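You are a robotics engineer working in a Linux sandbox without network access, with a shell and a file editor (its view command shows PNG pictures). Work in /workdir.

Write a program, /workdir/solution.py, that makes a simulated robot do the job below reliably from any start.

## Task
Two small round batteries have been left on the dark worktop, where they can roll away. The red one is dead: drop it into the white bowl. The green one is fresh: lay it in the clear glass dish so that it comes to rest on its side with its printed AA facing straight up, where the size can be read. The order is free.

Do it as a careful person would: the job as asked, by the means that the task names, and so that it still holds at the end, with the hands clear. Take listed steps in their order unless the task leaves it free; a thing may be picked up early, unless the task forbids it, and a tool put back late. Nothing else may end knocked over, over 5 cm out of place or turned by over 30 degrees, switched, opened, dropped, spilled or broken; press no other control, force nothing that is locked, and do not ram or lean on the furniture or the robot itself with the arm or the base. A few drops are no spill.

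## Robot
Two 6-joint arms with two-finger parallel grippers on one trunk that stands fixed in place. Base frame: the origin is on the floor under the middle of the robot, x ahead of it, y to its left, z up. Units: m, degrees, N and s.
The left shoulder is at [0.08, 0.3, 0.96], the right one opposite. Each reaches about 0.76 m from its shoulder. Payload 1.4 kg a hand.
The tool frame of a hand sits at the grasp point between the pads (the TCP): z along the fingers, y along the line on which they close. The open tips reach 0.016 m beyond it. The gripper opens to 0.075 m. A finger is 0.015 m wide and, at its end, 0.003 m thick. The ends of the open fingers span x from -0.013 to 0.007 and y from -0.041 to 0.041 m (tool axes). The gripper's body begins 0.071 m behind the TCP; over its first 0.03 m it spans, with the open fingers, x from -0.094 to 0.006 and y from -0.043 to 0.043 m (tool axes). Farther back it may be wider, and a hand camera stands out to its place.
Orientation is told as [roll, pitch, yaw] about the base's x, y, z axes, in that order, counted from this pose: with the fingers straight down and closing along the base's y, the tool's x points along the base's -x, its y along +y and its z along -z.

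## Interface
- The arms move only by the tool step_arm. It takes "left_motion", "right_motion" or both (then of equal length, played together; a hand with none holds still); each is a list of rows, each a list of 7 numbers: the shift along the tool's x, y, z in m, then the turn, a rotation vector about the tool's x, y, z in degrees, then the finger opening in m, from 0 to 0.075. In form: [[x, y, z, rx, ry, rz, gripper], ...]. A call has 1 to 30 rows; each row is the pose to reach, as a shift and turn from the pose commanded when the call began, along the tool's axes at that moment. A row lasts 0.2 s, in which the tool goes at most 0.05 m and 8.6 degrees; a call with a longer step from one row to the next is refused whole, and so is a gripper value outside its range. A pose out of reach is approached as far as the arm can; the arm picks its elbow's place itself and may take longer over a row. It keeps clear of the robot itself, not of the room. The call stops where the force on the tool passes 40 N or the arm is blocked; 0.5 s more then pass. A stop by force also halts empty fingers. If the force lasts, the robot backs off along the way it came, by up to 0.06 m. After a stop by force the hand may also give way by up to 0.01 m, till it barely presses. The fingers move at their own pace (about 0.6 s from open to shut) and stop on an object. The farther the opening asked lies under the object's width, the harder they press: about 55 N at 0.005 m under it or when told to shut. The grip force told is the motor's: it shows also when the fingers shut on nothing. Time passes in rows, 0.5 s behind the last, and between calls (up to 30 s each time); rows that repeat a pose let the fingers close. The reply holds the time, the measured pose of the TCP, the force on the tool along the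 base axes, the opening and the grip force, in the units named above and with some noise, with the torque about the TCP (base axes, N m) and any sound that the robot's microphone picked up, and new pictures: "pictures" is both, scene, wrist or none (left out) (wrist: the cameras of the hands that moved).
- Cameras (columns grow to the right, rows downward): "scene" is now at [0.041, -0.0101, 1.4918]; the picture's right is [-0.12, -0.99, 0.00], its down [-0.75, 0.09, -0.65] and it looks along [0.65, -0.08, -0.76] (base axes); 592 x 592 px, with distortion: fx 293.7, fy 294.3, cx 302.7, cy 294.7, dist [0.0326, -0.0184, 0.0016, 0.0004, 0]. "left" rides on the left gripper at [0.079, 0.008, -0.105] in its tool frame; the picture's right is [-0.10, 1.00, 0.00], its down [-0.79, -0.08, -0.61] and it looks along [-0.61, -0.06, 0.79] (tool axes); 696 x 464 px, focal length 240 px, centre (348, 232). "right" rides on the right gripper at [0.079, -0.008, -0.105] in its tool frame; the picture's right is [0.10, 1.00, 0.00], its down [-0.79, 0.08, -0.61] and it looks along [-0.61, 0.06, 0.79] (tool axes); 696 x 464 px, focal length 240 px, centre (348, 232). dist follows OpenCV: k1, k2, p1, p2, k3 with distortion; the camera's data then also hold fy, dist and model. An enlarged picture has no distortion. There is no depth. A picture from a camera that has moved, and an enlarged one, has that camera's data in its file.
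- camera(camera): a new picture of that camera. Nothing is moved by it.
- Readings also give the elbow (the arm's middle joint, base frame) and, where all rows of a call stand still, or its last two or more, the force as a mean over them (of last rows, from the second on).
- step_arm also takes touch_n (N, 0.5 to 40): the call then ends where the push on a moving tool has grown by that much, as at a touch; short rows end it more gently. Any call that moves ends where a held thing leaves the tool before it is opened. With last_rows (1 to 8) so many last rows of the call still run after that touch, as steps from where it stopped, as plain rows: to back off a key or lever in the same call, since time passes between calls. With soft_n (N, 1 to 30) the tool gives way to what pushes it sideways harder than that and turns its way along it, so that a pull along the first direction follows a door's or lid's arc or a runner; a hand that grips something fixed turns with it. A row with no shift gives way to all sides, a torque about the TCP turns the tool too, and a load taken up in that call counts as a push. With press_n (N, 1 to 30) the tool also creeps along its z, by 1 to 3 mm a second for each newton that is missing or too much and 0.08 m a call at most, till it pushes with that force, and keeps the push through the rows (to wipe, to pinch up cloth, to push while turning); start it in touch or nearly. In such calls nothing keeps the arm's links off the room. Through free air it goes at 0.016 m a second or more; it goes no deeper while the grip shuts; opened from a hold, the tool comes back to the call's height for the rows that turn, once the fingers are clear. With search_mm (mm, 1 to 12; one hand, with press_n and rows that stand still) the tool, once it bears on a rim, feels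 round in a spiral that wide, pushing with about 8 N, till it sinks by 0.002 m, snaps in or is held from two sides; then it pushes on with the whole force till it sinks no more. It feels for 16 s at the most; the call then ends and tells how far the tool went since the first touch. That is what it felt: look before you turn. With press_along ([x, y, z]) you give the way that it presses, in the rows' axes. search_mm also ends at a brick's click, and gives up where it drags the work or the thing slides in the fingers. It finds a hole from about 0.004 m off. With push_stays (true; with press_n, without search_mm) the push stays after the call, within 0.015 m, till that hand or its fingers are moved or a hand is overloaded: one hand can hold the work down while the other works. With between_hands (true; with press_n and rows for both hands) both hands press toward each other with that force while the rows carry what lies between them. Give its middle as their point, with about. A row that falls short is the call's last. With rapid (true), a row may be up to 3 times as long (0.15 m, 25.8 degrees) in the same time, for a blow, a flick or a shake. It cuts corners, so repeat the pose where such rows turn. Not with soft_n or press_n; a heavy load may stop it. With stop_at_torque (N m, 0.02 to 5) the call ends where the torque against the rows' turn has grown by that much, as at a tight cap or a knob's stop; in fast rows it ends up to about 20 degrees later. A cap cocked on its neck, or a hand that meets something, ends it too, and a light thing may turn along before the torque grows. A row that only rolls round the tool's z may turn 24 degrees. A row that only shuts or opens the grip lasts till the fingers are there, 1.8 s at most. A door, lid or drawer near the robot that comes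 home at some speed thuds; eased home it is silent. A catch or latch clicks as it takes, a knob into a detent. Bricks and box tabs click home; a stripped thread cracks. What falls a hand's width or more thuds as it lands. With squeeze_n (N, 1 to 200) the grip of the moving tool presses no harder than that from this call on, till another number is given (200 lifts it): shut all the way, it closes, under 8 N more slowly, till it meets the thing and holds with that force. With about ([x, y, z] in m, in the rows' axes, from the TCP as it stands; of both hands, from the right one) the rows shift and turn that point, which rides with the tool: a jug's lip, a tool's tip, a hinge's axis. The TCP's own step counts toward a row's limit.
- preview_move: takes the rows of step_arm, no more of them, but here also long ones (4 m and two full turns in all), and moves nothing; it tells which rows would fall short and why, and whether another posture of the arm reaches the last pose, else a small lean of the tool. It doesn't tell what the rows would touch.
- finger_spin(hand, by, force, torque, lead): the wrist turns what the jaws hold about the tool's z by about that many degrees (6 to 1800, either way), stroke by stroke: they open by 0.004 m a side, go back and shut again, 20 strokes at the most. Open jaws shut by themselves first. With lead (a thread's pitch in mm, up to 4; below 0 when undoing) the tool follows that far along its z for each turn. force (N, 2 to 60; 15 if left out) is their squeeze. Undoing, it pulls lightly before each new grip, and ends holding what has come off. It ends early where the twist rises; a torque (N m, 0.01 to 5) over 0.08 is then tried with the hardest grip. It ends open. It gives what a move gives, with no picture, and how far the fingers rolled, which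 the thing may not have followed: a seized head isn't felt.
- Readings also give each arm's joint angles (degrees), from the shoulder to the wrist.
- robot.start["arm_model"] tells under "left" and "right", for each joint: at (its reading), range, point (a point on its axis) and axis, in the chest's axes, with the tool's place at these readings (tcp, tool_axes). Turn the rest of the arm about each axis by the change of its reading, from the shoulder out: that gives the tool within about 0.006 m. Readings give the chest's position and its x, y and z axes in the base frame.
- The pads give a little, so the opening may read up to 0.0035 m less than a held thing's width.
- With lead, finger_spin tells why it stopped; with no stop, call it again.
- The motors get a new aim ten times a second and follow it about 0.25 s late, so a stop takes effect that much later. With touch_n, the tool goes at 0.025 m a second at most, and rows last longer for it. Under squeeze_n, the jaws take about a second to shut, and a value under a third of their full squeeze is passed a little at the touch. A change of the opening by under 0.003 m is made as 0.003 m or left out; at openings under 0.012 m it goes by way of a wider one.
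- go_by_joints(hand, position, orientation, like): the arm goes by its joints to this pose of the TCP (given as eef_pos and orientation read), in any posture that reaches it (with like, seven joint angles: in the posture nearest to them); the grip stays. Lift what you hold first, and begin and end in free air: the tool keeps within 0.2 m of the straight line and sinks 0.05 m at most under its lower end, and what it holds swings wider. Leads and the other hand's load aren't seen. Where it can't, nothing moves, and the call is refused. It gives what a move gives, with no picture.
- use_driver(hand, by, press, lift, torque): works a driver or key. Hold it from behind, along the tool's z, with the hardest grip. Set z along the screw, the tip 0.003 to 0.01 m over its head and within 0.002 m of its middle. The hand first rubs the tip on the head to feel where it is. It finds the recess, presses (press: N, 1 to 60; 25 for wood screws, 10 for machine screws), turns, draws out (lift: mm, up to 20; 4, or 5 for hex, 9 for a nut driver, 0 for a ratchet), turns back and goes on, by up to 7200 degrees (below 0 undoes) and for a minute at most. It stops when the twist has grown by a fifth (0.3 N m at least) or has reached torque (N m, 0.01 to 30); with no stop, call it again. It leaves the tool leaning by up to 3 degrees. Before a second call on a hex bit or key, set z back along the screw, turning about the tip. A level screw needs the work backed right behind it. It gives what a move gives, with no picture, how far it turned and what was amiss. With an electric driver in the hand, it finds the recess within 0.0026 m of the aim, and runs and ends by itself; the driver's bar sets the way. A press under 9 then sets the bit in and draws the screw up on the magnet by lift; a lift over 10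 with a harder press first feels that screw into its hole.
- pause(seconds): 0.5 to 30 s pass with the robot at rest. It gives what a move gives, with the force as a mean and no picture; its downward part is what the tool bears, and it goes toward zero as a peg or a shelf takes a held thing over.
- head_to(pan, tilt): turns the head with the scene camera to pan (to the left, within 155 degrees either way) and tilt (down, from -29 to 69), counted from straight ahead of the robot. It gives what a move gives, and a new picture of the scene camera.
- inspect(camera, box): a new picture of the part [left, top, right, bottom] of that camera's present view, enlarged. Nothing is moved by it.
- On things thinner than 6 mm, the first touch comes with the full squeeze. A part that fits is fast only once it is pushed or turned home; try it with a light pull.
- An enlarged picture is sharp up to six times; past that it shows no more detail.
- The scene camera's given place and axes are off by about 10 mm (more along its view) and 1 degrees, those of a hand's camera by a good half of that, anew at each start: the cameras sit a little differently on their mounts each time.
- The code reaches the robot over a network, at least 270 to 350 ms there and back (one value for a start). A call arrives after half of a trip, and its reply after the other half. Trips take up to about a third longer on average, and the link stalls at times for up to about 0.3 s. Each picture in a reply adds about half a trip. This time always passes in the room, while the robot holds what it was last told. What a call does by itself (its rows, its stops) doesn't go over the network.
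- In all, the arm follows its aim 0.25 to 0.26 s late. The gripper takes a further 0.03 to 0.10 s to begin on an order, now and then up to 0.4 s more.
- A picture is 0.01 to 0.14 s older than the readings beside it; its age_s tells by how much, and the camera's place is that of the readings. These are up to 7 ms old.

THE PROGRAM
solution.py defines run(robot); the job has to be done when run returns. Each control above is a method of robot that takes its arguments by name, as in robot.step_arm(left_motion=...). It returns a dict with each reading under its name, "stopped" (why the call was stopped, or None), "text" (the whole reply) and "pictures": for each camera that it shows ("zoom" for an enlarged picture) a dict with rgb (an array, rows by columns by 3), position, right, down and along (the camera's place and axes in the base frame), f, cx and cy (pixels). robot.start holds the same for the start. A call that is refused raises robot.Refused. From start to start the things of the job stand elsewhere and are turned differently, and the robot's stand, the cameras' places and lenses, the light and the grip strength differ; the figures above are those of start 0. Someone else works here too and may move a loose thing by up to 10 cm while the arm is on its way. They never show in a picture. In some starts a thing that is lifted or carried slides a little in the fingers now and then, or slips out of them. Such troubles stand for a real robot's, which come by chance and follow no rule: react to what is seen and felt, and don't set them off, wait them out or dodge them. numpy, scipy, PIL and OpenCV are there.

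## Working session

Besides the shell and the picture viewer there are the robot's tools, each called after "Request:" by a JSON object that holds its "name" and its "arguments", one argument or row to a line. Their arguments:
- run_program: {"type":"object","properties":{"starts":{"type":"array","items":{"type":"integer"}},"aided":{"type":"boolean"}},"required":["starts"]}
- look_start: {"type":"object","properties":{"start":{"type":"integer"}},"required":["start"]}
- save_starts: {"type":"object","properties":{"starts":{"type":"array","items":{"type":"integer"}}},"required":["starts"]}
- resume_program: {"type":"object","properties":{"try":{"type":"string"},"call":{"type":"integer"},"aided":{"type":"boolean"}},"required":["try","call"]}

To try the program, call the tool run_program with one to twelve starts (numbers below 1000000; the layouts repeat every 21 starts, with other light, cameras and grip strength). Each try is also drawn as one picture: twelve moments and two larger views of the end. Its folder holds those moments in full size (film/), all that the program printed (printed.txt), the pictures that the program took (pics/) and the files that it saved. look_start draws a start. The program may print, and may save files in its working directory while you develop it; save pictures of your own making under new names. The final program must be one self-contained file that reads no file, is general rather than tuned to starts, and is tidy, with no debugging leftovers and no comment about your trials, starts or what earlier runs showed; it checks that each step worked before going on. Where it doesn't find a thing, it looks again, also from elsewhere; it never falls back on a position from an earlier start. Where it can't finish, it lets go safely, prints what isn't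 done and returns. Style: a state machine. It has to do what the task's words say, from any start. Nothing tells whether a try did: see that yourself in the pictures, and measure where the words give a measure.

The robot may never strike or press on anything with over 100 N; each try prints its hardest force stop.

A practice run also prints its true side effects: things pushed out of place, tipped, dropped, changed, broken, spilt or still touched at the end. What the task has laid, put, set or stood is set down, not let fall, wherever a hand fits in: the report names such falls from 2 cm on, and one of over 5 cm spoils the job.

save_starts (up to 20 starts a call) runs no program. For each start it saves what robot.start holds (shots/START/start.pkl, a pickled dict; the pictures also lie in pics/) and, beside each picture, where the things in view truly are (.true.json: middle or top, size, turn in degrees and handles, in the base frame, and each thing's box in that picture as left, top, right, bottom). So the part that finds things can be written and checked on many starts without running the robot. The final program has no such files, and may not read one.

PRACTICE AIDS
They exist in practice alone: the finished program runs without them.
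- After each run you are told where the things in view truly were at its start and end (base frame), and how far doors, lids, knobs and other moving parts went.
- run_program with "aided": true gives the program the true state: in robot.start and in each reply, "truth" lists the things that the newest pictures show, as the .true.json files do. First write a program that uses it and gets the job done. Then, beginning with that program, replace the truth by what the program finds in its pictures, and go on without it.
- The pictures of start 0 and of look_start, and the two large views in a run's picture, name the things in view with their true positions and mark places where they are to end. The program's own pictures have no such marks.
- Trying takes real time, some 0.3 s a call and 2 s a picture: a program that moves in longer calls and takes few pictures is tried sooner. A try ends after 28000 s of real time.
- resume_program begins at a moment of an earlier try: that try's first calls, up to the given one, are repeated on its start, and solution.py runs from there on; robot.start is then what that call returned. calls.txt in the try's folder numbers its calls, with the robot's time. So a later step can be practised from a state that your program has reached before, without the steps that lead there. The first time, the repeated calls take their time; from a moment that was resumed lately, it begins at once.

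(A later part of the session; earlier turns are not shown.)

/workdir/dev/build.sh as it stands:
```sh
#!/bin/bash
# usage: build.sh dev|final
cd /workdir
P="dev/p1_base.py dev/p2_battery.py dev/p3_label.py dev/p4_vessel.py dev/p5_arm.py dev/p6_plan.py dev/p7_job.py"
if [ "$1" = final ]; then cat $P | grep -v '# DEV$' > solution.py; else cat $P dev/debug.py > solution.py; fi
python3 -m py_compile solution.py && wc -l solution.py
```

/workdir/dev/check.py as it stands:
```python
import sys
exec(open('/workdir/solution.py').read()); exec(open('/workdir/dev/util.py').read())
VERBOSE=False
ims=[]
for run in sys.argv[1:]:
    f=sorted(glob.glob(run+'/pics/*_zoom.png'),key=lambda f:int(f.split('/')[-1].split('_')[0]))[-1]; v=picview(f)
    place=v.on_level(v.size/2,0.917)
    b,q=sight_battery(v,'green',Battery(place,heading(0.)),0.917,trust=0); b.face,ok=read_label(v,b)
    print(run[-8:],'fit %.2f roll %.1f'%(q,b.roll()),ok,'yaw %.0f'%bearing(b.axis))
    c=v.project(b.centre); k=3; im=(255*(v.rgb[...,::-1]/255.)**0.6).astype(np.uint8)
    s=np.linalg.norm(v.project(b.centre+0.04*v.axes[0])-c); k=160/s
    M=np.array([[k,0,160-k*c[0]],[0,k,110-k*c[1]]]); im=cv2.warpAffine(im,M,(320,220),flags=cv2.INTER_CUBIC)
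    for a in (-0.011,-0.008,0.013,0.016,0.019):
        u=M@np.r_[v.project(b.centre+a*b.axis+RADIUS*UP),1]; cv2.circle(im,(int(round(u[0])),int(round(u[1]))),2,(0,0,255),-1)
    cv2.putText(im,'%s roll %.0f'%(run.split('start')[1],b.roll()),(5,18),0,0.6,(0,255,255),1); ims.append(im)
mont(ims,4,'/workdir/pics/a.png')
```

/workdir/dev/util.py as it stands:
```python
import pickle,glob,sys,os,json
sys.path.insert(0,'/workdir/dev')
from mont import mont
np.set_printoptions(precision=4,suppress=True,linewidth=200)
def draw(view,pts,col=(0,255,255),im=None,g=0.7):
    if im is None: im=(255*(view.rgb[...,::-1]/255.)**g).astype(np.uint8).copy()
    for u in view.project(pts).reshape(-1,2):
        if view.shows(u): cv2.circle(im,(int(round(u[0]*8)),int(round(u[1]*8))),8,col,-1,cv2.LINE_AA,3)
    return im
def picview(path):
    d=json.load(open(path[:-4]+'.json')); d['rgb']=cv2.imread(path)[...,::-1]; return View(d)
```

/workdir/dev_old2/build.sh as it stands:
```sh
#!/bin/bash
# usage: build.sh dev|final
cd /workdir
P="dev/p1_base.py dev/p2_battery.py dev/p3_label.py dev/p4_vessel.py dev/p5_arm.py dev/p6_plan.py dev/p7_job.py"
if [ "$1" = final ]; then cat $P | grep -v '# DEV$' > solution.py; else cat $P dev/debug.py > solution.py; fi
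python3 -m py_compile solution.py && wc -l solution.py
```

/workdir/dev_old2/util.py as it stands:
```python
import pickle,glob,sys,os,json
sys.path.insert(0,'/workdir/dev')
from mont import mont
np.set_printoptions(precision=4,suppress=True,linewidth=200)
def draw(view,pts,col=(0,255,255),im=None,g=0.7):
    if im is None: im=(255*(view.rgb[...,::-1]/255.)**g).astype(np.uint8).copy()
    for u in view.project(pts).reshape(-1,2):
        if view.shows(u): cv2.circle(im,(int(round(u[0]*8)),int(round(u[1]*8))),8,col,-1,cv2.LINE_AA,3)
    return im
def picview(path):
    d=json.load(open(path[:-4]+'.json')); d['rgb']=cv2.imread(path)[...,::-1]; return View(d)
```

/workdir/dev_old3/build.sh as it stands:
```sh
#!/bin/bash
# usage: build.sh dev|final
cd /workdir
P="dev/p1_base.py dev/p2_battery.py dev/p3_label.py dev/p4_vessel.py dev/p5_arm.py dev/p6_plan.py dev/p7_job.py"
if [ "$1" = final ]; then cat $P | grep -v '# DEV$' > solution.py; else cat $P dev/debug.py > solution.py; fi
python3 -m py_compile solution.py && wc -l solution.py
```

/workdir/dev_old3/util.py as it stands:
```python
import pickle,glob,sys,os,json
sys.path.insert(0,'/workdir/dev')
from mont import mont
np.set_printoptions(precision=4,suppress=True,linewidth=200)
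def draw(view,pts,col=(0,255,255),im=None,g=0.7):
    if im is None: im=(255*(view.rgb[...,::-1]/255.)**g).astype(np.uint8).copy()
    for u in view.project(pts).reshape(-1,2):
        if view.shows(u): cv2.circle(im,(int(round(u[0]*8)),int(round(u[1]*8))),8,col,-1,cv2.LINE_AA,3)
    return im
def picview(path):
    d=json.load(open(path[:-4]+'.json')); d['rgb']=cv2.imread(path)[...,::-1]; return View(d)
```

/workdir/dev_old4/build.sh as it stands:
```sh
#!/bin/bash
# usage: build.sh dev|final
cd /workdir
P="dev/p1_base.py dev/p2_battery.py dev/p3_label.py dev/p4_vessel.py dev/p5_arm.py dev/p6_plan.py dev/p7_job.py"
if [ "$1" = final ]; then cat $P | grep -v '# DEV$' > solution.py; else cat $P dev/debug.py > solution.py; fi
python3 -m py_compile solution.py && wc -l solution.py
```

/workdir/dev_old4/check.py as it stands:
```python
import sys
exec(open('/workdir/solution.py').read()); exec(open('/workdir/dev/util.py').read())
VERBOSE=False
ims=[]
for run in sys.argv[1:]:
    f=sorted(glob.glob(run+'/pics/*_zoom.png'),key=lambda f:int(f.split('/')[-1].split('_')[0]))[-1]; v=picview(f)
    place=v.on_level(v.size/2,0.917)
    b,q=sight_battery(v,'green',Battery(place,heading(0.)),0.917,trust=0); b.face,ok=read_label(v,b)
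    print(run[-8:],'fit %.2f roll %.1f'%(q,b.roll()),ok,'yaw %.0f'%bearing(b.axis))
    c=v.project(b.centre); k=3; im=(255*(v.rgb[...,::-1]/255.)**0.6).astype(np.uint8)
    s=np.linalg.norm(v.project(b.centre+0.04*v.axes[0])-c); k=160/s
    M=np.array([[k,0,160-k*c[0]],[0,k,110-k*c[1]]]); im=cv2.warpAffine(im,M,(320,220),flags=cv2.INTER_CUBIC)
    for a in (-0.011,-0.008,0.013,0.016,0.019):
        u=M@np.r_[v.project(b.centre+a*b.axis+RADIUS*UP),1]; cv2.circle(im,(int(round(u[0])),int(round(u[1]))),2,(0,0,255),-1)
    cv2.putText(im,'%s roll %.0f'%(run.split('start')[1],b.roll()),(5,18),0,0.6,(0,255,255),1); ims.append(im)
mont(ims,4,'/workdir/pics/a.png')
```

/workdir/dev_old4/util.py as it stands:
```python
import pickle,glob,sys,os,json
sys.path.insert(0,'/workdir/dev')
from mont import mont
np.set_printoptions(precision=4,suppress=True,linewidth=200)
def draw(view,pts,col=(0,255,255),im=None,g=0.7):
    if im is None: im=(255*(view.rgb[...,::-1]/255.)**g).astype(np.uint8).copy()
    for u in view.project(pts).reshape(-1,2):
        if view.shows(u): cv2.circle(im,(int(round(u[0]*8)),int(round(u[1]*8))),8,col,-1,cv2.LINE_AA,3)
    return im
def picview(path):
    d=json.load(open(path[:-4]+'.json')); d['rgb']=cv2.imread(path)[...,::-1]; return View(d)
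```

```bash
cd /workdir; sleep 100; cat /tmp/bash_jobs.1000/98a42aa69681/stdout | tail -8; for d in runs/*_start{12,117,222,306}; do echo $d; cat $d/printed.txt | cut -c1-300 | head -3; [ -f $d/log.txt ] && grep -E "^  grasp|NOTE" $d/log.txt | cut -c1-150| head -12; done
```

```text
8 green 0.07 120 r=0.128: l 180 t26 b0 c0.0 h1.0 -> l 150 t18 b0 c0.5 h0.0
10 red 0.07 0 r=0.100: l 90 t-10 b0 c2.6 h0.2 -> l 90 t-13 b0 c2.7 h0.0
11 green 0.07 120 r=0.123: l 190 t5 b0 c0.2 h0.3 -> l 170 t5 b0 c0.6 h0.2
12 green 0 0 r=0.120: l -90 t10 b0 c0.1 h0.9 -> r 0 t33 b0 c0.6 h0.0
17 green 0.07 60 r=0.120: l -90 t13 b0 c0.5 h0.7 -> l 0 t33 b0 c0.6 h0.0
19 red 0.07 60 r=0.134: l 220 t33 b0 c0.6 h1.0 -> l 180 t5 b20 c1.0 h0.0
19 red 0.07 180 r=0.133: l 190 t13 b0 c0.1 h0.2 -> l 190 t10 b0 c0.2 h0.0
227
runs/*_start12
runs/014_start117
calls 142 plans 4 done True True roll 8.3 []
  grasp ('left', 90, np.float64(20.571428571428573), 0.068) 0.45 33
  grasp ('left', -90, np.float64(2.5714285714285716), 0.068) 2.0 42
  grasp ('right', -90, np.float64(0.0), 0.068) 0.43 42
runs/019_start222
runs/025_start306
calls 234 plans 9 done True True roll 5.9 ['MOVED white bowl [0.478 0.23 ] [0.46  0.216]', 'BANKED red left [180.  15. -35.] 0.0', 'FAIL red grasp 1115', 'BANKED red left [180.   5. -35.] 0.0', 'FAIL red grasp 1115']
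  grasp ('left', 180, np.float64(15.42857142857143), -20, 0.028) 3.57 26
NOTE MOVED white bowl [0.478 0.23 ] [0.46  0.216]
  grasp ('left', 180, np.float64(15.42857142857143), -35, 0.028) 5.82 26
  grasp ('left', 180, np.float64(15.42857142857143), -35, 0.028) 5.82 27
NOTE BANKED red left [180.  15. -35.] 0.0
NOTE FAIL red grasp 1115
  grasp ('left', 180, np.float64(5.142857142857143), -35, 0.028) 5.84 27
NOTE BANKED red left [180.   5. -35.] 0.0
NOTE FAIL red grasp 1115
  grasp ('left', 90, np.float64(28.28571428571429), 0, 0.068) 0.47 27
  grasp ('left', -90, np.float64(5.142857142857143), 0, 0.068) 1.57 36
  grasp ('right', 90, np.float64(36.0), 0, 0.068) 0.31 36
runs/026_start306
calls 320 plans 11 done True True roll 5.1 ['BANKED red left [180.  15. -28.] 0.014', 'FAIL red grasp 1106', 'BANKED red left [180.  26. -35.] 0.0136', 'STOP stopped in row 4 (left hand): the held thing left the tool; the commanded pose is now the measured one []', 'BANKED red left [180.  18. -28.] 
  grasp ('left', 180, np.float64(15.42857142857143), -28, 0.028) 6.01 26
  grasp ('left', 180, np.float64(15.42857142857143), -28, 0.028) 6.01 28
NOTE BANKED red left [180.  15. -28.] 0.014
  grasp ('left', 180, np.float64(15.42857142857143), -35, 0.028) 8.98 27
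NOTE FAIL red grasp 1106
  grasp ('left', 180, np.float64(25.714285714285715), -35, 0.028) 8.98 27
NOTE BANKED red left [180.  26. -35.] 0.0136
  grasp ('left', 180, np.float64(18.0), -28, 0.028) 5.95 27
NOTE STOP stopped in row 4 (left hand): the held thing left the tool; the commanded pose is now the measured one []
NOTE BANKED red left [180.  18. -28.] 0.0
NOTE FAIL red grasp 1115
  grasp ('left', 180, np.float64(7.714285714285715), -35, 0.028) 9.03 27cat: 'runs/*_start12/printed.txt': No such file or directory
```

```bash
cd /workdir; dev/build.sh final; cp solution.py /tmp/final_v5.py; grep -c -E "DEV|VERBOSE|note\(" solution.py
```

```text
1378 solution.py
0
```

Request:
{"name": "run_program", "arguments": {
  "starts": [432,433,434,435,436,437,438,439,440,446,447,453]
}}

```text
start 432: the program ran to its end; ended at 572 s after 277 calls; force stops 0; side effects: none; picture: runs/028_start432/film.png
truly, at the start (base frame, m): aa battery middle [0.469, 0.098, 0.912], turned 15.0 degrees; glass dish top [0.488, -0.306, 0.91], turned -58.0 degrees; aa battery middle [0.476, -0.018, 0.912], turned -145.0 degrees; bowl top [0.47, 0.221, 0.912], turned 28.0 degrees; white breakfast bowl middle [0.47, 0.221, 0.936], turned 28.0 degrees; coffee tally sheet middle [0.51, -0.475, 0.905], its own corners [[0.371, -0.375, 0.905], [0.379, -0.585, 0.905], [0.649, -0.575, 0.905], [0.641, -0.365, 0.906]], 100% lying open; red onion middle [0.447, -0.667, 0.963], turned -50.0 degrees; glass dish middle [0.488, -0.306, 0.928], turned -58.0 degrees; red onion middle [0.414, -0.712, 0.947], turned 155.0 degrees; pen middle [0.528, -0.449, 0.909], turned -165.0 degrees; red onion middle [0.413, -0.759, 0.986], turned -152.0 degrees; red onion middle [0.475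, -0.708, 0.938], turned -7.0 degrees; yellow onion middle [0.514, -0.669, 0.946], turned -81.0 degrees; red onion middle [0.476, -0.744, 0.985], turned 141.0 degrees; yellow onion middle [0.392, -0.79, 0.939], turned -176.0 degrees; red onion middle [0.448, -0.759, 0.937], turned -118.0 degrees
truly, at the end (base frame, m): aa battery middle [0.487, -0.305, 0.917], turned 87.0 degrees; glass dish top [0.488, -0.306, 0.91], turned -58.0 degrees; aa battery middle [0.463, 0.228, 0.919], turned -110.0 degrees; bowl top [0.47, 0.221, 0.912], turned 28.0 degrees; red onion middle [0.447, -0.667, 0.963], turned -50.0 degrees; coffee tally sheet middle [0.51, -0.475, 0.905], its own corners [[0.371, -0.375, 0.905], [0.379, -0.585, 0.905], [0.649, -0.575, 0.905], [0.641, -0.365, 0.906]], 100% lying open; pen middle [0.528, -0.449, 0.909], turned -165.0 degrees; red onion middle [0.414, -0.712, 0.947], turned 155.0 degrees; glass dish middle [0.488, -0.306, 0.928], turned -58.0 degrees; yellow onion middle [0.514, -0.669, 0.946], turned -81.0 degrees; red onion middle [0.475, -0.708, 0.938], turned -7.0 degrees; oven temperature dial middle [0.319, 0.63, 0.805], turned to -0.0 degrees (shut 0.0, open 260.0); red onion middle [0.476, -0.744, 0.985], turned 141.0 degrees; white breakfast bowl middle [0.47, 0.221, 0.936], turned 28.0 degrees; red onion middle [0.448, -0.759, 0.937], turned -118.0 degrees; yellow onion middle [0.392, -0.79, 0.939], turned -176.0 degrees
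truly, parts that move: oven temperature dial turns from 0 (shut) to 260 (open) degrees: -0 at the start, -0 to -0 on the way, -0 at the end; pod chamber lid turns from 0 (shut) to 85 (open) degrees: -0 at the start, -0 to -0 on the way, -0 at the end; small cup key slides from 0 (shut) to 3 (open) mm: -0 at the start, -0 to -0 on the way, -0 at the end; cutlery drawer slides from 0 (shut) to 440 (open) mm: 0 at the start, 0 to 0 on the way, 0 at the end; large cup key slides from 0 (shut) to 3 (open) mm: -0 at the start, -0 to -0 on the way, -0 at the end

start 433: the program ran to its end; ended at 752 s after 383 calls; force stops 0; side effects: none; picture: runs/028_start433/film.png
truly, at the start (base frame, m): aa battery middle [0.561, 0.032, 0.912], turned -107.0 degrees; glass dish top [0.381, -0.219, 0.91], turned 135.0 degrees; aa battery middle [0.514, -0.022, 0.912], turned -20.0 degrees; bowl top [0.435, 0.271, 0.912], turned -33.0 degrees; white breakfast bowl middle [0.435, 0.271, 0.936], turned -33.0 degrees; glass dish middle [0.381, -0.219, 0.928], turned 135.0 degrees; coffee tally sheet middle [0.51, -0.475, 0.905], its own corners [[0.371, -0.375, 0.905], [0.379, -0.585, 0.905], [0.649, -0.575, 0.905], [0.641, -0.365, 0.906]], 100% lying open; red onion middle [0.447, -0.667, 0.963], turned -50.0 degrees; pen middle [0.528, -0.449, 0.909], turned -165.0 degrees; red onion middle [0.414, -0.712, 0.947], turned 155.0 degrees; red onion middle [0.413, -0.759, 0.986], turned -152.0 degrees; yellow onion middle [0.514, -0.669, 0.946], turned -81.0 degrees; red onion middle [0.475, -0.708, 0.938], turned -7.0 degrees; red onion middle [0.476, -0.744, 0.985], turned 141.0 degrees; yellow onion middle [0.392, -0.79, 0.939], turned -176.0 degrees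; red onion middle [0.448, -0.759, 0.937], turned -118.0 degrees
truly, at the end (base frame, m): aa battery middle [0.384, -0.218, 0.917], turned -76.0 degrees; glass dish top [0.381, -0.22, 0.91], turned 135.0 degrees; aa battery middle [0.427, 0.281, 0.919], turned 1.0 degrees; bowl top [0.435, 0.271, 0.912], turned -33.0 degrees; coffee tally sheet middle [0.51, -0.475, 0.905], its own corners [[0.371, -0.375, 0.905], [0.379, -0.585, 0.905], [0.649, -0.575, 0.905], [0.641, -0.365, 0.906]], 100% lying open; glass dish middle [0.381, -0.22, 0.928], turned 135.0 degrees; red onion middle [0.447, -0.667, 0.963], turned -50.0 degrees; pen middle [0.528, -0.449, 0.909], turned -165.0 degrees; white breakfast bowl middle [0.435, 0.271, 0.936], turned -33.0 degrees; red onion middle [0.414, -0.712, 0.947], turned 155.0 degrees; oven temperature dial middle [0.319, 0.63, 0.805], turned to -0.0 degrees (shut 0.0, open 260.0); yellow onion middle [0.514, -0.669, 0.946], turned -81.0 degrees; red onion middle [0.413, -0.759, 0.986], turned -152.0 degrees; red onion middle [0.476, -0.744, 0.985], turned 141.0 degrees; yellow onion middle [0.392, -0.79, 0.939], turned -176.0 degrees; red onion middle [0.54, -0.739, 0.986], turned -103.0 degrees
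truly, parts that move: oven temperature dial turns from 0 (shut) to 260 (open) degrees: -0 at the start, -0 to -0 on the way, -0 at the end; pod chamber lid turns from 0 (shut) to 85 (open) degrees: -0 at the start, -0 to -0 on the way, -0 at the end; small cup key slides from 0 (shut) to 3 (open) mm: -0 at the start, -0 to -0 on the way, -0 at the end; cutlery drawer slides from 0 (shut) to 440 (open) mm: 0 at the start, 0 to 0 on the way, 0 at the end

start 434: the program ran to its end; ended at 550 s after 282 calls; force stops 0; side effects: none; picture: runs/028_start434/film.png
truly, at the start (base frame, m): aa battery middle [0.517, -0.068, 0.912], turned -45.0 degrees; glass dish top [0.602, -0.292, 0.91], turned -7.0 degrees; aa battery middle [0.588, -0.081, 0.912], turned 18.0 degrees; bowl top [0.572, 0.135, 0.912], turned -82.0 degrees; glass dish middle [0.602, -0.292, 0.928], turned -7.0 degrees; white breakfast bowl middle [0.572, 0.135, 0.936], turned -82.0 degrees; oven temperature dial middle [0.469, 0.53, 0.805], turned to -0.0 degrees (shut 0.0, open 260.0); cutlery drawer middle [0.718, -0.115, 0.792], slid to 0.0 (shut 0.0, open 0.44); mild coffee pod middle [0.767, -0.212, 0.922], turned 176.0 degrees; pen middle [0.678, -0.549, 0.909], turned -165.0 degrees; coffee tally sheet middle [0.66, -0.575, 0.905], its own corners [[0.521, -0.475, 0.905], [0.529, -0.685, 0.905], [0.799, -0.675, 0.905], [0.791, -0.465, 0.906]], 100% lying open; mild coffee pod middle [0.766, -0.157, 0.922], turned 178.0 degrees; drip grid middle [0.823, -0.375, 0.925], turned -90.0 degrees; long coffee pod middle [0.824, -0.212, 0.922], turned 178.0 degrees
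truly, at the end (base frame, m): aa battery middle [0.622, -0.278, 0.917], turned -90.0 degrees; glass dish top [0.602, -0.292, 0.91], turned -7.0 degrees; aa battery middle [0.573, 0.132, 0.919], turned 79.0 degrees; bowl top [0.572, 0.135, 0.912], turned -82.0 degrees; oven temperature dial middle [0.469, 0.53, 0.805], turned to -0.0 degrees (shut 0.0, open 260.0); glass dish middle [0.602, -0.292, 0.928], turned -7.0 degrees; coffee tally sheet middle [0.66, -0.575, 0.905], its own corners [[0.521, -0.475, 0.905], [0.529, -0.685, 0.905], [0.799, -0.675, 0.905], [0.791, -0.465, 0.906]], 100% lying open
truly, parts that move: oven temperature dial turns from 0 (shut) to 260 (open) degrees: -0 at the start, -0 to -0 on the way, -0 at the end; cutlery drawer slides from 0 (shut) to 440 (open) mm: 0 at the start, 0 to 0 on the way, 0 at the end; pod chamber lid turns from 0 (shut) to 85 (open) degrees: -0 at the start, -0 to -0 on the way, -0 at the end; pan drawer slides from 0 (shut) to 440 (open) mm: 0 at the start, 0 to 0 on the way, 0 at the end; small cup key slides from 0 (shut) to 3 (open) mm: -0 at the start, -0 to -0 on the way, -0 at the end; large cup key slides from 0 (shut) to 3 (open) mm: -0 at the start, -0 to -0 on the way, -0 at the end

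start 435: the program ran to its end; ended at 286 s after 134 calls; force stops 0; side effects: none; picture: runs/028_start435/film.png
truly, at the start (base frame, m): aa battery middle [0.563, -0.008, 0.912], turned -83.0 degrees; glass dish top [0.635, -0.268, 0.91], turned -22.0 degrees; aa battery middle [0.501, 0.075, 0.912], turned 142.0 degrees; bowl top [0.539, 0.29, 0.912], turned -139.0 degrees; white breakfast bowl middle [0.539, 0.29, 0.936], turned -139.0 degrees; glass dish middle [0.635, -0.268, 0.928], turned -22.0 degrees; coffee tally sheet middle [0.66, -0.475, 0.905], its own corners [[0.521, -0.375, 0.905], [0.529, -0.585, 0.905], [0.799, -0.575, 0.905], [0.791, -0.365, 0.906]], 100% lying open; pen middle [0.678, -0.449, 0.909], turned -165.0 degrees; oven temperature dial middle [0.469, 0.63, 0.805], turned to -0.0 degrees (shut 0.0, open 260.0); mild coffee pod middle [0.767, -0.112, 0.922], turned 176.0 degrees; red onion middle [0.597, -0.667, 0.963], turned -50.0 degrees; drip grid middle [0.823, -0.275, 0.925], turned -90.0 degrees; cutlery drawer middle [0.718, -0.015, 0.792], slid to 0.0 (shut 0.0, open 0.44); mild coffee pod middle [0.766, -0.057, 0.922], turned 178.0 degrees
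truly, at the end (base frame, m): aa battery middle [0.638, -0.264, 0.917], turned -89.0 degrees; glass dish top [0.635, -0.268, 0.91], turned -22.0 degrees; aa battery middle [0.535, 0.285, 0.919], turned 180.0 degrees; bowl top [0.539, 0.29, 0.912], turned -139.0 degrees; white breakfast bowl middle [0.539, 0.29, 0.936], turned -139.0 degrees; oven temperature dial middle [0.469, 0.63, 0.805], turned to -0.0 degrees (shut 0.0, open 260.0); red onion middle [0.597, -0.667, 0.963], turned -50.0 degrees; red onion middle [0.564, -0.712, 0.947], turned 155.0 degrees
truly, parts that move: oven temperature dial turns from 0 (shut) to 260 (open) degrees: -0 at the start, -0 to -0 on the way, -0 at the end; cutlery drawer slides from 0 (shut) to 440 (open) mm: 0 at the start, 0 to 0 on the way, 0 at the end; pod chamber lid turns from 0 (shut) to 85 (open) degrees: -0 at the start, -0 to -0 on the way, -0 at the end; pan drawer slides from 0 (shut) to 440 (open) mm: 0 at the start, 0 to 0 on the way, 0 at the end; small cup key slides from 0 (shut) to 3 (open) mm: -0 at the start, -0 to -0 on the way, -0 at the end

start 436: the program ran to its end; ended at 272 s after 141 calls; force stops 0; side effects: none; picture: runs/028_start436/film.png
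truly, at the start (base frame, m): aa battery middle [0.472, 0.042, 0.912], turned 75.0 degrees; glass dish top [0.435, -0.188, 0.91], turned 122.0 degrees; aa battery middle [0.539, 0.082, 0.912], turned -51.0 degrees; bowl top [0.545, 0.287, 0.912], turned -41.0 degrees; glass dish middle [0.435, -0.188, 0.928], turned 122.0 degrees; white breakfast bowl middle [0.545, 0.287, 0.936], turned -41.0 degrees; coffee tally sheet middle [0.56, -0.425, 0.905], its own corners [[0.421, -0.325, 0.905], [0.429, -0.535, 0.905], [0.699, -0.525, 0.905], [0.691, -0.315, 0.906]], 100% lying open; pen middle [0.578, -0.399, 0.909], turned -165.0 degrees; red onion middle [0.497, -0.617, 0.963], turned -50.0 degrees; red onion middle [0.464, -0.662, 0.947], turned 155.0 degrees; yellow onion middle [0.564, -0.619, 0.946], turned -81.0 degrees; red onion middle [0.525, -0.658, 0.938], turned -7.0 degrees; snack bar middle [0.445, -0.62, 0.629], turned -88.0 degrees; oven temperature dial middle [0.369, 0.68, 0.805], turned to -0.0 degrees (shut 0.0, open 260.0); snack bar middle [0.445, -0.619, 0.609], turned -90.0 degrees; snack bar middle [0.487, -0.621, 0.629], turned -92.0 degrees
truly, at the end (base frame, m): aa battery middle [0.416, -0.189, 0.917], turned -94.0 degrees; glass dish top [0.435, -0.188, 0.91], turned 122.0 degrees; aa battery middle [0.551, 0.283, 0.919], turned -3.0 degrees; bowl top [0.545, 0.287, 0.912], turned -40.0 degrees; red onion middle [0.497, -0.617, 0.963], turned -50.0 degrees; red onion middle [0.464, -0.662, 0.947], turned 155.0 degrees; red onion middle [0.463, -0.709, 0.986], turned -152.0 degrees; coffee tally sheet middle [0.56, -0.425, 0.905], its own corners [[0.421, -0.325, 0.905], [0.429, -0.535, 0.905], [0.699, -0.525, 0.905], [0.691,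 -0.315, 0.906]], 100% lying open; red onion middle [0.525, -0.658, 0.938], turned -7.0 degrees; red onion middle [0.526, -0.694, 0.985], turned 141.0 degrees; white breakfast bowl middle [0.545, 0.287, 0.936], turned -40.0 degrees; yellow onion middle [0.442, -0.74, 0.939], turned -176.0 degrees; yellow onion middle [0.564, -0.619, 0.946], turned -81.0 degrees; red onion middle [0.498, -0.709, 0.937], turned -118.0 degrees; glass dish middle [0.435, -0.188, 0.928], turned 122.0 degrees; pen middle [0.578, -0.399, 0.909], turned -165.0 degrees
truly, parts that move: oven temperature dial turns from 0 (shut) to 260 (open) degrees: -0 at the start, -0 to -0 on the way, -0 at the end; pod chamber lid turns from 0 (shut) to 85 (open) degrees: -0 at the start, -0 to -0 on the way, -0 at the end; large cup key slides from 0 (shut) to 3 (open) mm: -0 at the start, -0 to -0 on the way, -0 at the end; cutlery drawer slides from 0 (shut) to 440 (open) mm: 0 at the start, 0 to 0 on the way, 0 at the end; pan drawer slides from 0 (shut) to 440 (open) mm: 0 at the start, 0 to 0 on the way, 0 at the end; small cup key slides from 0 (shut) to 3 (open) mm: -0 at the start, -0 to -0 on the way, -0 at the end

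start 437: the program ran to its end; ended at 431 s after 207 calls; force stops 0; side effects: none; picture: runs/028_start437/film.png
truly, at the start (base frame, m): aa battery middle [0.439, 0.028, 0.912], turned 15.0 degrees; glass dish top [0.545, -0.272, 0.91], turned 78.0 degrees; aa battery middle [0.484, -0.034, 0.912], turned -164.0 degrees; bowl top [0.503, 0.21, 0.912], turned -10.0 degrees; white breakfast bowl middle [0.503, 0.21, 0.936], turned -10.0 degrees; glass dish middle [0.545, -0.272, 0.928], turned 78.0 degrees; coffee tally sheet middle [0.56, -0.475, 0.905], its own corners [[0.421, -0.375, 0.905], [0.429, -0.585, 0.905], [0.699, -0.575, 0.905], [0.691, -0.365, 0.906]], 100% lying open; pen middle [0.578, -0.449, 0.909], turned -165.0 degrees; oven temperature dial middle [0.369, 0.63, 0.805], turned to -0.0 degrees (shut 0.0, open 260.0); mild coffee pod middle [0.667, -0.112, 0.922], turned 176.0 degrees; drip grid middle [0.723, -0.275, 0.925], turned -90.0 degrees; red onion middle [0.497, -0.667, 0.963], turned -50.0 degrees; cutlery drawer middle [0.618, -0.015, 0.792], slid to 0.0 (shut 0.0, open 0.44); mild coffee pod middle [0.666, -0.057, 0.922], turned 178.0 degrees; red onion middle [0.464, -0.712, 0.947], turned 155.0 degrees
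truly, at the end (base frame, m): aa battery middle [0.544, -0.257, 0.917], turned -89.0 degrees; glass dish top [0.545, -0.272, 0.91], turned 78.0 degrees; aa battery middle [0.5, 0.21, 0.919], turned -12.0 degrees; bowl top [0.503, 0.21, 0.912], turned -10.0 degrees; red onion middle [0.497, -0.667, 0.963], turned -50.0 degrees; coffee tally sheet middle [0.56, -0.475, 0.905], its own corners [[0.421, -0.375, 0.905], [0.429, -0.585, 0.905], [0.699, -0.575, 0.905], [0.691, -0.365, 0.906]], 100% lying open; red onion middle [0.464, -0.712, 0.947], turned 155.0 degrees; pen middle [0.578, -0.449, 0.909], turned -165.0 degrees; white breakfast bowl middle [0.503, 0.21, 0.936], turned -10.0 degrees; glass dish middle [0.545, -0.272, 0.928], turned 78.0 degrees; oven temperature dial middle [0.369, 0.63, 0.805], turned to -0.0 degrees (shut 0.0, open 260.0); red onion middle [0.463, -0.759, 0.986], turned -152.0 degrees; yellow onion middle [0.564, -0.669, 0.946], turned -81.0 degrees; red onion middle [0.525, -0.708, 0.938], turned -7.0 degrees; red onion middle [0.526, -0.744, 0.985], turned 141.0 degrees; yellow onion middle [0.442, -0.79, 0.939], turned -176.0 degrees
truly, parts that move: oven temperature dial turns from 0 (shut) to 260 (open) degrees: -0 at the start, -0 to -0 on the way, -0 at the end; cutlery drawer slides from 0 (shut) to 440 (open) mm: 0 at the start, 0 to 0 on the way, 0 at the end; pod chamber lid turns from 0 (shut) to 85 (open) degrees: -0 at the start, -0 to -0 on the way, -0 at the end; small cup key slides from 0 (shut) to 3 (open) mm: -0 at the start, -0 to -0 on the way, -0 at the end; pan drawer slides from 0 (shut) to 440 (open) mm: 0 at the start, 0 to 0 on the way, 0 at the end; large cup key slides from 0 (shut) to 3 (open) mm: -0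 at the start, -0 to -0 on the way, -0 at the end

start 438: the program ran to its end; ended at 282 s after 133 calls; force stops 0; side effects: none; picture: runs/028_start438/film.png
truly, at the start (base frame, m): aa battery middle [0.48, -0.027, 0.912], turned 83.0 degrees; glass dish top [0.549, -0.277, 0.91], turned -21.0 degrees; aa battery middle [0.519, 0.071, 0.912], turned -131.0 degrees; bowl top [0.539, 0.203, 0.912], turned 159.0 degrees; glass dish middle [0.549, -0.277, 0.928], turned -21.0 degrees; white breakfast bowl middle [0.539, 0.203, 0.936], turned 159.0 degrees; coffee tally sheet middle [0.56, -0.475, 0.905], its own corners [[0.421, -0.375, 0.905], [0.429, -0.585, 0.905], [0.699, -0.575, 0.905], [0.691, -0.365, 0.906]], 100% lying open; pen middle [0.578, -0.449, 0.909], turned -165.0 degrees; oven temperature dial middle [0.369, 0.63, 0.805], turned to -0.0 degrees (shut 0.0, open 260.0); mild coffee pod middle [0.667, -0.112, 0.922], turned 176.0 degrees; drip grid middle [0.723, -0.275, 0.925], turned -90.0 degrees; red onion middle [0.497, -0.667, 0.963], turned -50.0 degrees; cutlery drawer middle [0.618, -0.015, 0.792], slid to 0.0 (shut 0.0, open 0.44); mild coffee pod middle [0.666, -0.057, 0.922], turned 178.0 degrees; red onion middle [0.464, -0.712, 0.947], turned 155.0 degrees
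truly, at the end (base frame, m): aa battery middle [0.574, -0.268, 0.917], turned 91.0 degrees; glass dish top [0.549, -0.277, 0.91], turned -21.0 degrees; aa battery middle [0.502, 0.144, 0.912], turned 139.0 degrees; bowl top [0.539, 0.203, 0.912], turned 159.0 degrees; red onion middle [0.497, -0.667, 0.963], turned -50.0 degrees; coffee tally sheet middle [0.56, -0.475, 0.905], its own corners [[0.421, -0.375, 0.905], [0.429, -0.585, 0.905], [0.699, -0.575, 0.905], [0.691, -0.365, 0.906]], 100% lying open; red onion middle [0.464, -0.712, 0.947], turned 155.0 degrees; oven temperature dial middle [0.369, 0.63, 0.805], turned to -0.0 degrees (shut 0.0, open 260.0); pen middle [0.578, -0.449, 0.909], turned -165.0 degrees; glass dish middle [0.549, -0.277, 0.928], turned -21.0 degrees; red onion middle [0.463, -0.759, 0.986], turned -152.0 degrees; yellow onion middle [0.564, -0.669, 0.946], turned -81.0 degrees; red onion middle [0.525, -0.708, 0.938], turned -7.0 degrees; red onion middle [0.526, -0.744, 0.985], turned 141.0 degrees; white breakfast bowl middle [0.539, 0.203, 0.936], turned 159.0 degrees; red onion middle [0.498, -0.759, 0.937], turned -118.0 degrees
truly, parts that move: oven temperature dial turns from 0 (shut) to 260 (open) degrees: -0 at the start, -0 to -0 on the way, -0 at the end; cutlery drawer slides from 0 (shut) to 440 (open) mm: 0 at the start, 0 to 0 on the way, 0 at the end; pod chamber lid turns from 0 (shut) to 85 (open) degrees: -0 at the start, -0 to -0 on the way, -0 at the end; small cup key slides from 0 (shut) to 3 (open) mm: -0 at the start, -0 to -0 on the way, -0 at the end; pan drawer slides from 0 (shut) to 440 (open) mm: 0 at the start, 0 to 0 on the way, 0 at the end; large cup key slides from 0 (shut) to 3 (open) mm: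 -0 at the start, -0 to -0 on the way, -0 at the end
Not done: the red battery was not seen lying in the white bowl.

start 439: the program ran to its end; ended at 374 s after 179 calls; force stops 0; side effects: none; picture: runs/028_start439/film.png
truly, at the start (base frame, m): aa battery middle [0.429, 0.061, 0.912], turned 172.0 degrees; glass dish top [0.467, -0.208, 0.91], turned 120.0 degrees; aa battery middle [0.567, 0.18, 0.912], turned 101.0 degrees; bowl top [0.48, 0.318, 0.912], turned 108.0 degrees; white breakfast bowl middle [0.48, 0.318, 0.936], turned 108.0 degrees; glass dish middle [0.467, -0.208, 0.928], turned 120.0 degrees; coffee tally sheet middle [0.56, -0.425, 0.905], its own corners [[0.421, -0.325, 0.905], [0.429, -0.535, 0.905], [0.699, -0.525, 0.905], [0.691, -0.315, 0.906]], 100% lying open; pen middle [0.578, -0.399, 0.909], turned -165.0 degrees; red onion middle [0.497, -0.617, 0.963], turned -50.0 degrees; yellow onion middle [0.564, -0.619, 0.946], turned -81.0 degrees; red onion middle [0.525, -0.658, 0.938], turned -7.0 degrees; snack bar middle [0.445, -0.62, 0.629], turned -88.0 degrees; oven temperature dial middle [0.369, 0.68, 0.805], turned to -0.0 degrees (shut 0.0, open 260.0); snack bar middle [0.445, -0.619, 0.609], turned -90.0 degrees; snack bar middle [0.487, -0.621, 0.629], turned -92.0 degrees; red onion middle [0.526, -0.694, 0.985], turned 141.0 degrees
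truly, at the end (base frame, m): aa battery middle [0.467, -0.192, 0.917], turned -90.0 degrees; glass dish top [0.467, -0.208, 0.91], turned 120.0 degrees; aa battery middle [0.47, 0.317, 0.919], turned 179.0 degrees; bowl top [0.48, 0.318, 0.912], turned 108.0 degrees; white breakfast bowl middle [0.48, 0.318, 0.936], turned 108.0 degrees; red onion middle [0.497, -0.617, 0.963], turned -50.0 degrees; red onion middle [0.464, -0.662, 0.947], turned 155.0 degrees; red onion middle [0.463, -0.709, 0.986], turned -152.0 degrees; glass dish middle [0.467, -0.208, 0.928], turned 120.0 degrees; coffee tally sheet middle [0.56, -0.425, 0.905], its own corners [[0.421, -0.325, 0.905], [0.429, -0.535, 0.905], [0.699, -0.525, 0.905], [0.691, -0.315, 0.906]], 100% lying open; oven temperature dial middle [0.369, 0.68, 0.805], turned to -0.0 degrees (shut 0.0, open 260.0); pen middle [0.578, -0.399, 0.909], turned -165.0 degrees; red onion middle [0.525, -0.658, 0.938], turned -7.0 degrees; red onion middle [0.526, -0.694, 0.985], turned 141.0 degrees; yellow onion middle [0.442, -0.74, 0.939], turned -176.0 degrees; yellow onion middle [0.564, -0.619, 0.946], turned -81.0 degrees
truly, parts that move: oven temperature dial turns from 0 (shut) to 260 (open) degrees: -0 at the start, -0 to -0 on the way, -0 at the end; pod chamber lid turns from 0 (shut) to 85 (open) degrees: -0 at the start, -0 to -0 on the way, -0 at the end; cutlery drawer slides from 0 (shut) to 440 (open) mm: 0 at the start, 0 to 0 on the way, 0 at the end; pan drawer slides from 0 (shut) to 440 (open) mm: 0 at the start, 0 to 0 on the way, 0 at the end

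start 440: the program ran to its end; ended at 341 s after 165 calls; force stops 0; side effects: none; picture: runs/028_start440/film.png
truly, at the start (base frame, m): aa battery middle [0.583, -0.062, 0.912], turned -151.0 degrees; glass dish top [0.439, -0.204, 0.91], turned 113.0 degrees; aa battery middle [0.515, -0.019, 0.912], turned -45.0 degrees; bowl top [0.537, 0.242, 0.912], turned -25.0 degrees; glass dish middle [0.439, -0.204, 0.928], turned 113.0 degrees; white breakfast bowl middle [0.537, 0.242, 0.936], turned -25.0 degrees; oven temperature dial middle [0.369, 0.58, 0.805], turned to -0.0 degrees (shut 0.0, open 260.0); coffee tally sheet middle [0.56, -0.525, 0.905], its own corners [[0.421, -0.425, 0.905], [0.429, -0.635, 0.905], [0.699, -0.625, 0.905], [0.691, -0.415, 0.906]], 100% lying open; pen middle [0.578, -0.499, 0.909], turned -165.0 degrees; red onion middle [0.497, -0.717, 0.963], turned -50.0 degrees; red onion middle [0.464, -0.762, 0.947], turned 155.0 degrees; mild coffee pod middle [0.667, -0.162, 0.922], turned 176.0 degrees; drip grid middle [0.723, -0.325, 0.925], turned -90.0 degrees; yellow onion middle [0.564, -0.719, 0.946], turned -81.0 degrees
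truly, at the end (base frame, m): aa battery middle [0.419, -0.198, 0.917], turned 88.0 degrees; glass dish top [0.439, -0.204, 0.91], turned 113.0 degrees; aa battery middle [0.535, 0.234, 0.919], turned -17.0 degrees; bowl top [0.537, 0.242, 0.912], turned -25.0 degrees; coffee tally sheet middle [0.56, -0.525, 0.905], its own corners [[0.421, -0.425, 0.905], [0.429, -0.635, 0.905], [0.699, -0.625, 0.905], [0.691, -0.415, 0.906]], 100% lying open; glass dish middle [0.439, -0.204, 0.928], turned 113.0 degrees; oven temperature dial middle [0.369, 0.58, 0.805], turned to -0.0 degrees (shut 0.0, open 260.0); pen middle [0.578, -0.499, 0.909], turned -165.0 degrees; red onion middle [0.497, -0.717, 0.963], turned -50.0 degrees; white breakfast bowl middle [0.537, 0.242, 0.936], turned -25.0 degrees; red onion middle [0.464, -0.762, 0.947], turned 155.0 degrees; yellow onion middle [0.564, -0.719, 0.946], turned -81.0 degrees; red onion middle [0.525, -0.758, 0.938], turned -7.0 degrees; red onion middle [0.526, -0.794, 0.985], turned 141.0 degrees; yellow onion middle [0.442, -0.84, 0.939], turned -176.0 degrees
truly, parts that move: oven temperature dial turns from 0 (shut) to 260 (open) degrees: -0 at the start, -0 to -0 on the way, -0 at the end; pod chamber lid turns from 0 (shut) to 85 (open) degrees: -0 at the start, -0 to -0 on the way, -0 at the end; cutlery drawer slides from 0 (shut) to 440 (open) mm: 0 at the start, 0 to 0 on the way, 0 at the end; small cup key slides from 0 (shut) to 3 (open) mm: -0 at the start, -0 to -0 on the way, -0 at the end; large cup key slides from 0 (shut) to 3 (open) mm: -0 at the start, -0 to -0 on the way, -0 at the end; pan drawer slides from 0 (shut) to 440 (open) mm: 0 at the start, 0 to 0 on the way, 0 at the end

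start 446: the program ran to its end; ended at 1240 s after 561 calls; force stops 0; side effects: none; picture: runs/028_start446/film.png
truly, at the start (base frame, m): aa battery middle [0.52, 0.069, 0.912], turned 97.0 degrees; glass dish top [0.391, -0.175, 0.91], turned 136.0 degrees; aa battery middle [0.427, 0.06, 0.912], turned -165.0 degrees; bowl top [0.357, 0.184, 0.912], turned -3.0 degrees; white breakfast bowl middle [0.357, 0.184, 0.936], turned -3.0 degrees; red onion middle [0.447, -0.617, 0.963], turned -50.0 degrees; red onion middle [0.414, -0.662, 0.947], turned 155.0 degrees; red onion middle [0.413, -0.709, 0.986], turned -152.0 degrees; coffee tally sheet middle [0.51, -0.425, 0.905], its own corners [[0.371, -0.325, 0.905], [0.379, -0.535, 0.905], [0.649, -0.525, 0.905], [0.641, -0.315, 0.906]], 100% lying open; red onion middle [0.475, -0.658, 0.938], turned -7.0 degrees; yellow onion middle [0.392, -0.74, 0.939], turned -176.0 degrees; yellow onion middle [0.514, -0.619, 0.946], turned -81.0 degrees; pen middle [0.528, -0.399, 0.909], turned -165.0 degrees; red onion middle [0.476, -0.694, 0.985], turned 141.0 degrees; red onion middle [0.448, -0.709, 0.937], turned -118.0 degrees; glass dish middle [0.391, -0.175, 0.928], turned 136.0 degrees
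truly, at the end (base frame, m): aa battery middle [0.407, -0.172, 0.917], turned 94.0 degrees; glass dish top [0.391, -0.174, 0.91], turned 136.0 degrees; aa battery middle [0.358, 0.191, 0.919], turned -103.0 degrees; bowl top [0.357, 0.184, 0.912], turned -3.0 degrees; red onion middle [0.447, -0.617, 0.963], turned -50.0 degrees; red onion middle [0.414, -0.662, 0.947], turned 155.0 degrees; red onion middle [0.413, -0.709, 0.986], turned -152.0 degrees; coffee tally sheet middle [0.51, -0.425, 0.905], its own corners [[0.371, -0.325, 0.905], [0.379, -0.535, 0.905], [0.649, -0.525, 0.905], [0.641, -0.315, 0.906]], 100% lying open; red onion middle [0.475, -0.658, 0.938], turned -7.0 degrees; red onion middle [0.476, -0.694, 0.985], turned 141.0 degrees; yellow onion middle [0.514, -0.619, 0.946], turned -81.0 degrees; pen middle [0.528, -0.399, 0.909], turned -165.0 degrees; yellow onion middle [0.392, -0.74, 0.939], turned -176.0 degrees; white breakfast bowl middle [0.357, 0.184, 0.936], turned -3.0 degrees; red onion middle [0.448, -0.709, 0.937], turned -118.0 degrees; glass dish middle [0.391, -0.174, 0.928], turned 136.0 degrees
truly, parts that move: pod chamber lid turns from 0 (shut) to 85 (open) degrees: -0 at the start, -0 to -0 on the way, -0 at the end; oven temperature dial turns from 0 (shut) to 260 (open) degrees: -0 at the start, -0 to -0 on the way, -0 at the end; large cup key slides from 0 (shut) to 3 (open) mm: -0 at the start, -0 to -0 on the way, -0 at the end; small cup key slides from 0 (shut) to 3 (open) mm: -0 at the start, -0 to -0 on the way, -0 at the end; cutlery drawer slides from 0 (shut) to 440 (open) mm: 0 at the start, 0 to 0 on the way, 0 at the end

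start 447: the program ran to its end; ended at 360 s after 187 calls; force stops 0; side effects: none; picture: runs/028_start447/film.png
truly, at the start (base frame, m): aa battery middle [0.474, -0.017, 0.912], turned 111.0 degrees; glass dish top [0.425, -0.242, 0.91], turned -66.0 degrees; aa battery middle [0.576, 0.039, 0.912], turned -120.0 degrees; bowl top [0.468, 0.178, 0.912], turned -60.0 degrees; white breakfast bowl middle [0.468, 0.178, 0.936], turned -60.0 degrees; red onion middle [0.447, -0.667, 0.963], turned -50.0 degrees; coffee tally sheet middle [0.51, -0.475, 0.905], its own corners [[0.371, -0.375, 0.905], [0.379, -0.585, 0.905], [0.649, -0.575, 0.905], [0.641, -0.365, 0.906]], 100% lying open; glass dish middle [0.425, -0.242, 0.928], turned -66.0 degrees; red onion middle [0.414, -0.712, 0.947], turned 155.0 degrees; pen middle [0.528, -0.449, 0.909], turned -165.0 degrees; red onion middle [0.413, -0.759, 0.986], turned -152.0 degrees; red onion middle [0.475, -0.708, 0.938], turned -7.0 degrees; yellow onion middle [0.514, -0.669, 0.946], turned -81.0 degrees; red onion middle [0.476, -0.744, 0.985], turned 141.0 degrees; yellow onion middle [0.392, -0.79, 0.939], turned -176.0 degrees; red onion middle [0.448, -0.759, 0.937], turned -118.0 degrees
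truly, at the end (base frame, m): aa battery middle [0.425, -0.241, 0.917], turned 91.0 degrees; glass dish top [0.425, -0.242, 0.91], turned -66.0 degrees; aa battery middle [0.485, 0.194, 0.919], turned 134.0 degrees; bowl top [0.468, 0.178, 0.912], turned -60.0 degrees; red onion middle [0.447, -0.667, 0.963], turned -50.0 degrees; coffee tally sheet middle [0.51, -0.475, 0.905], its own corners [[0.371, -0.375, 0.905], [0.379, -0.585, 0.905], [0.649, -0.575, 0.905], [0.641, -0.365, 0.906]], 100% lying open; glass dish middle [0.425, -0.242, 0.928], turned -66.0 degrees; red onion middle [0.414, -0.712, 0.947], turned 155.0 degrees; pen middle [0.528, -0.449, 0.909], turned -165.0 degrees; red onion middle [0.413, -0.759, 0.986], turned -152.0 degrees; yellow onion middle [0.514, -0.669, 0.946], turned -81.0 degrees; oven temperature dial middle [0.319, 0.63, 0.805], turned to -0.0 degrees (shut 0.0, open 260.0); red onion middle [0.475, -0.708, 0.938], turned -7.0 degrees; white breakfast bowl middle [0.468, 0.178, 0.936], turned -60.0 degrees; red onion middle [0.476, -0.744, 0.985], turned 141.0 degrees; red onion middle [0.448, -0.759, 0.937], turned -118.0 degrees
truly, parts that move: oven temperature dial turns from 0 (shut) to 260 (open) degrees: -0 at the start, -0 to -0 on the way, -0 at the end; pod chamber lid turns from 0 (shut) to 85 (open) degrees: -0 at the start, -0 to -0 on the way, -0 at the end; small cup key slides from 0 (shut) to 3 (open) mm: -0 at the start, -0 to -0 on the way, -0 at the end; cutlery drawer slides from 0 (shut) to 440 (open) mm: 0 at the start, 0 to 0 on the way, 0 at the end; pan drawer slides from 0 (shut) to 440 (open) mm: 0 at the start, 0 to 0 on the way, 0 at the end

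start 453: the program ran to its end; ended at 357 s after 184 calls; force stops 0; side effects: none; picture: runs/028_start453/film.png
truly, at the start (base frame, m): aa battery middle [0.469, 0.098, 0.912], turned 15.0 degrees; glass dish top [0.488, -0.306, 0.91], turned -58.0 degrees; aa battery middle [0.476, -0.018, 0.912], turned -145.0 degrees; bowl top [0.47, 0.221, 0.912], turned 28.0 degrees; white breakfast bowl middle [0.47, 0.221, 0.936], turned 28.0 degrees; coffee tally sheet middle [0.51, -0.475, 0.905], its own corners [[0.371, -0.375, 0.905], [0.379, -0.585, 0.905], [0.649, -0.575, 0.905], [0.641, -0.365, 0.906]], 100% lying open; red onion middle [0.447, -0.667, 0.963], turned -50.0 degrees; glass dish middle [0.488, -0.306, 0.928], turned -58.0 degrees; red onion middle [0.414, -0.712, 0.947], turned 155.0 degrees; pen middle [0.528, -0.449, 0.909], turned -165.0 degrees; red onion middle [0.413, -0.759, 0.986], turned -152.0 degrees; red onion middle [0.475, -0.708, 0.938], turned -7.0 degrees; yellow onion middle [0.514, -0.669, 0.946], turned -81.0 degrees; red onion middle [0.476, -0.744, 0.985], turned 141.0 degrees; yellow onion middle [0.392, -0.79, 0.939], turned -176.0 degrees; red onion middle [0.448, -0.759, 0.937], turned -118.0 degrees
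truly, at the end (base frame, m): aa battery middle [0.483, -0.307, 0.917], turned 88.0 degrees; glass dish top [0.488, -0.307, 0.91], turned -58.0 degrees; aa battery middle [0.471, 0.228, 0.919], turned -104.0 degrees; bowl top [0.47, 0.221, 0.912], turned 28.0 degrees; red onion middle [0.447, -0.667, 0.963], turned -50.0 degrees; coffee tally sheet middle [0.51, -0.475, 0.905], its own corners [[0.371, -0.375, 0.905], [0.379, -0.585, 0.905], [0.649, -0.575, 0.905], [0.641, -0.365, 0.906]], 100% lying open; glass dish middle [0.488, -0.307, 0.928], turned -58.0 degrees; pen middle [0.528, -0.449, 0.909], turned -165.0 degrees; red onion middle [0.414, -0.712, 0.947], turned 155.0 degrees; oven temperature dial middle [0.319, 0.63, 0.805], turned to -0.0 degrees (shut 0.0, open 260.0); red onion middle [0.413, -0.759, 0.986], turned -152.0 degrees; yellow onion middle [0.514, -0.669, 0.946], turned -81.0 degrees; red onion middle [0.475, -0.708, 0.938], turned -7.0 degrees; red onion middle [0.476, -0.744, 0.985], turned 141.0 degrees; white breakfast bowl middle [0.47, 0.221, 0.936], turned 28.0 degrees; yellow onion middle [0.392, -0.79, 0.939], turned -176.0 degrees
truly, parts that move: oven temperature dial turns from 0 (shut) to 260 (open) degrees: -0 at the start, -0 to -0 on the way, -0 at the end; pod chamber lid turns from 0 (shut) to 85 (open) degrees: -0 at the start, -0 to -0 on the way, -0 at the end; small cup key slides from 0 (shut) to 3 (open) mm: -0 at the start, -0 to -0 on the way, -0 at the end; cutlery drawer slides from 0 (shut) to 440 (open) mm: 0 at the start, 0 to 0 on the way, 0 at the end; large cup key slides from 0 (shut) to 3 (open) mm: -0 at the start, -0 to -0 on the way, -0 at the end
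```

```bash
cd /workdir; python3 dev/check.py runs/028_*; cp pics/a.png pics/b.png; awk '{printf "%s:%s ",$1,substr($4,1,4)}' runs/028_start438/calls.txt; echo; ls runs/028_start438/pics/*.png | xargs -n1 basename | tr '\n' ' '
```

```text
start432 fit 0.80 roll 3.9 True yaw 88
start433 fit 0.93 roll 4.4 True yaw -76
start434 fit 0.84 roll 4.5 True yaw -89
start435 fit 0.93 roll 7.4 True yaw -90
start436 fit 0.98 roll 6.0 True yaw -95
start437 fit 0.91 roll 5.2 True yaw -89
start438 fit 0.93 roll 4.1 True yaw 91
start439 fit 1.00 roll 8.1 True yaw -90
start440 fit 0.80 roll 4.8 True yaw 89
start446 fit 0.82 roll 2.1 True yaw 94
start447 fit 0.96 roll 4.2 True yaw 91
start453 fit 0.91 roll 5.2 True yaw 87
1:step 2:step 3:insp 4:step 5:step 6:step 7:insp 8:step 9:head 10:insp 11:insp 12:step 13:came 14:insp 15:step 16:insp 17:step 18:step 19:step 20:insp 21:step 22:step 23:step 24:insp 25:step 26:step 27:step 28:insp 29:step 30:step 31:step 32:insp 33:step 34:step 35:step 36:step 37:step 38:step 39:head 40:insp 41:insp 42:step 43:came 44:insp 45:step 46:step 47:head 48:insp 49:insp 50:step 51:came 52:insp 53:step 54:insp 55:step 56:insp 57:step 58:insp 59:step 60:insp 61:step 62:step 63:step 64:insp 65:step 66:step 67:step 68:step 69:insp 70:step 71:step 72:came 73:insp 74:step 75:step 76:step 77:step 78:step 79:step 80:step 81:step 82:step 83:step 84:step 85:step 86:step 87:step 88:head 89:insp 90:insp 91:step 92:came 93:insp 94:step 95:insp 96:step 97:step 98:step 99:insp 100:step 101:step 102:step 103:insp 104:step 105:step 106:step 107:insp 108:step 109:insp 110:step 111:step 112:step 113:step 114:insp 115:step 116:step 117:came 118:insp 119:step 120:step 121:step 122:step 123:step 124:step 125:step 126:step 127:step 128:step 129:step 130:step 131:head 132:insp 133:insp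 
000_left.png 000_right.png 000_scene.png 004_zoom.png 010_zoom.png 012_scene.png 013_zoom.png 015_zoom.png 018_scene.png 019_zoom.png 021_zoom.png 027_zoom.png 032_zoom.png 037_zoom.png 042_zoom.png 052_scene.png 053_zoom.png 054_zoom.png 057_scene.png 058_zoom.png 062_scene.png 063_zoom.png 064_zoom.png 067_scene.png 068_zoom.png 070_zoom.png 073_zoom.png 075_zoom.png 077_zoom.png 082_zoom.png 088_zoom.png 091_scene.png 092_zoom.png 109_scene.png 110_zoom.png 111_zoom.png 113_scene.png 114_zoom.png 116_zoom.png 121_zoom.png 125_zoom.png 129_zoom.png 132_zoom.png 137_zoom.png 141_scene.png 142_zoom.png 156_scene.png 157_zoom.png 158_zoom.png 
```

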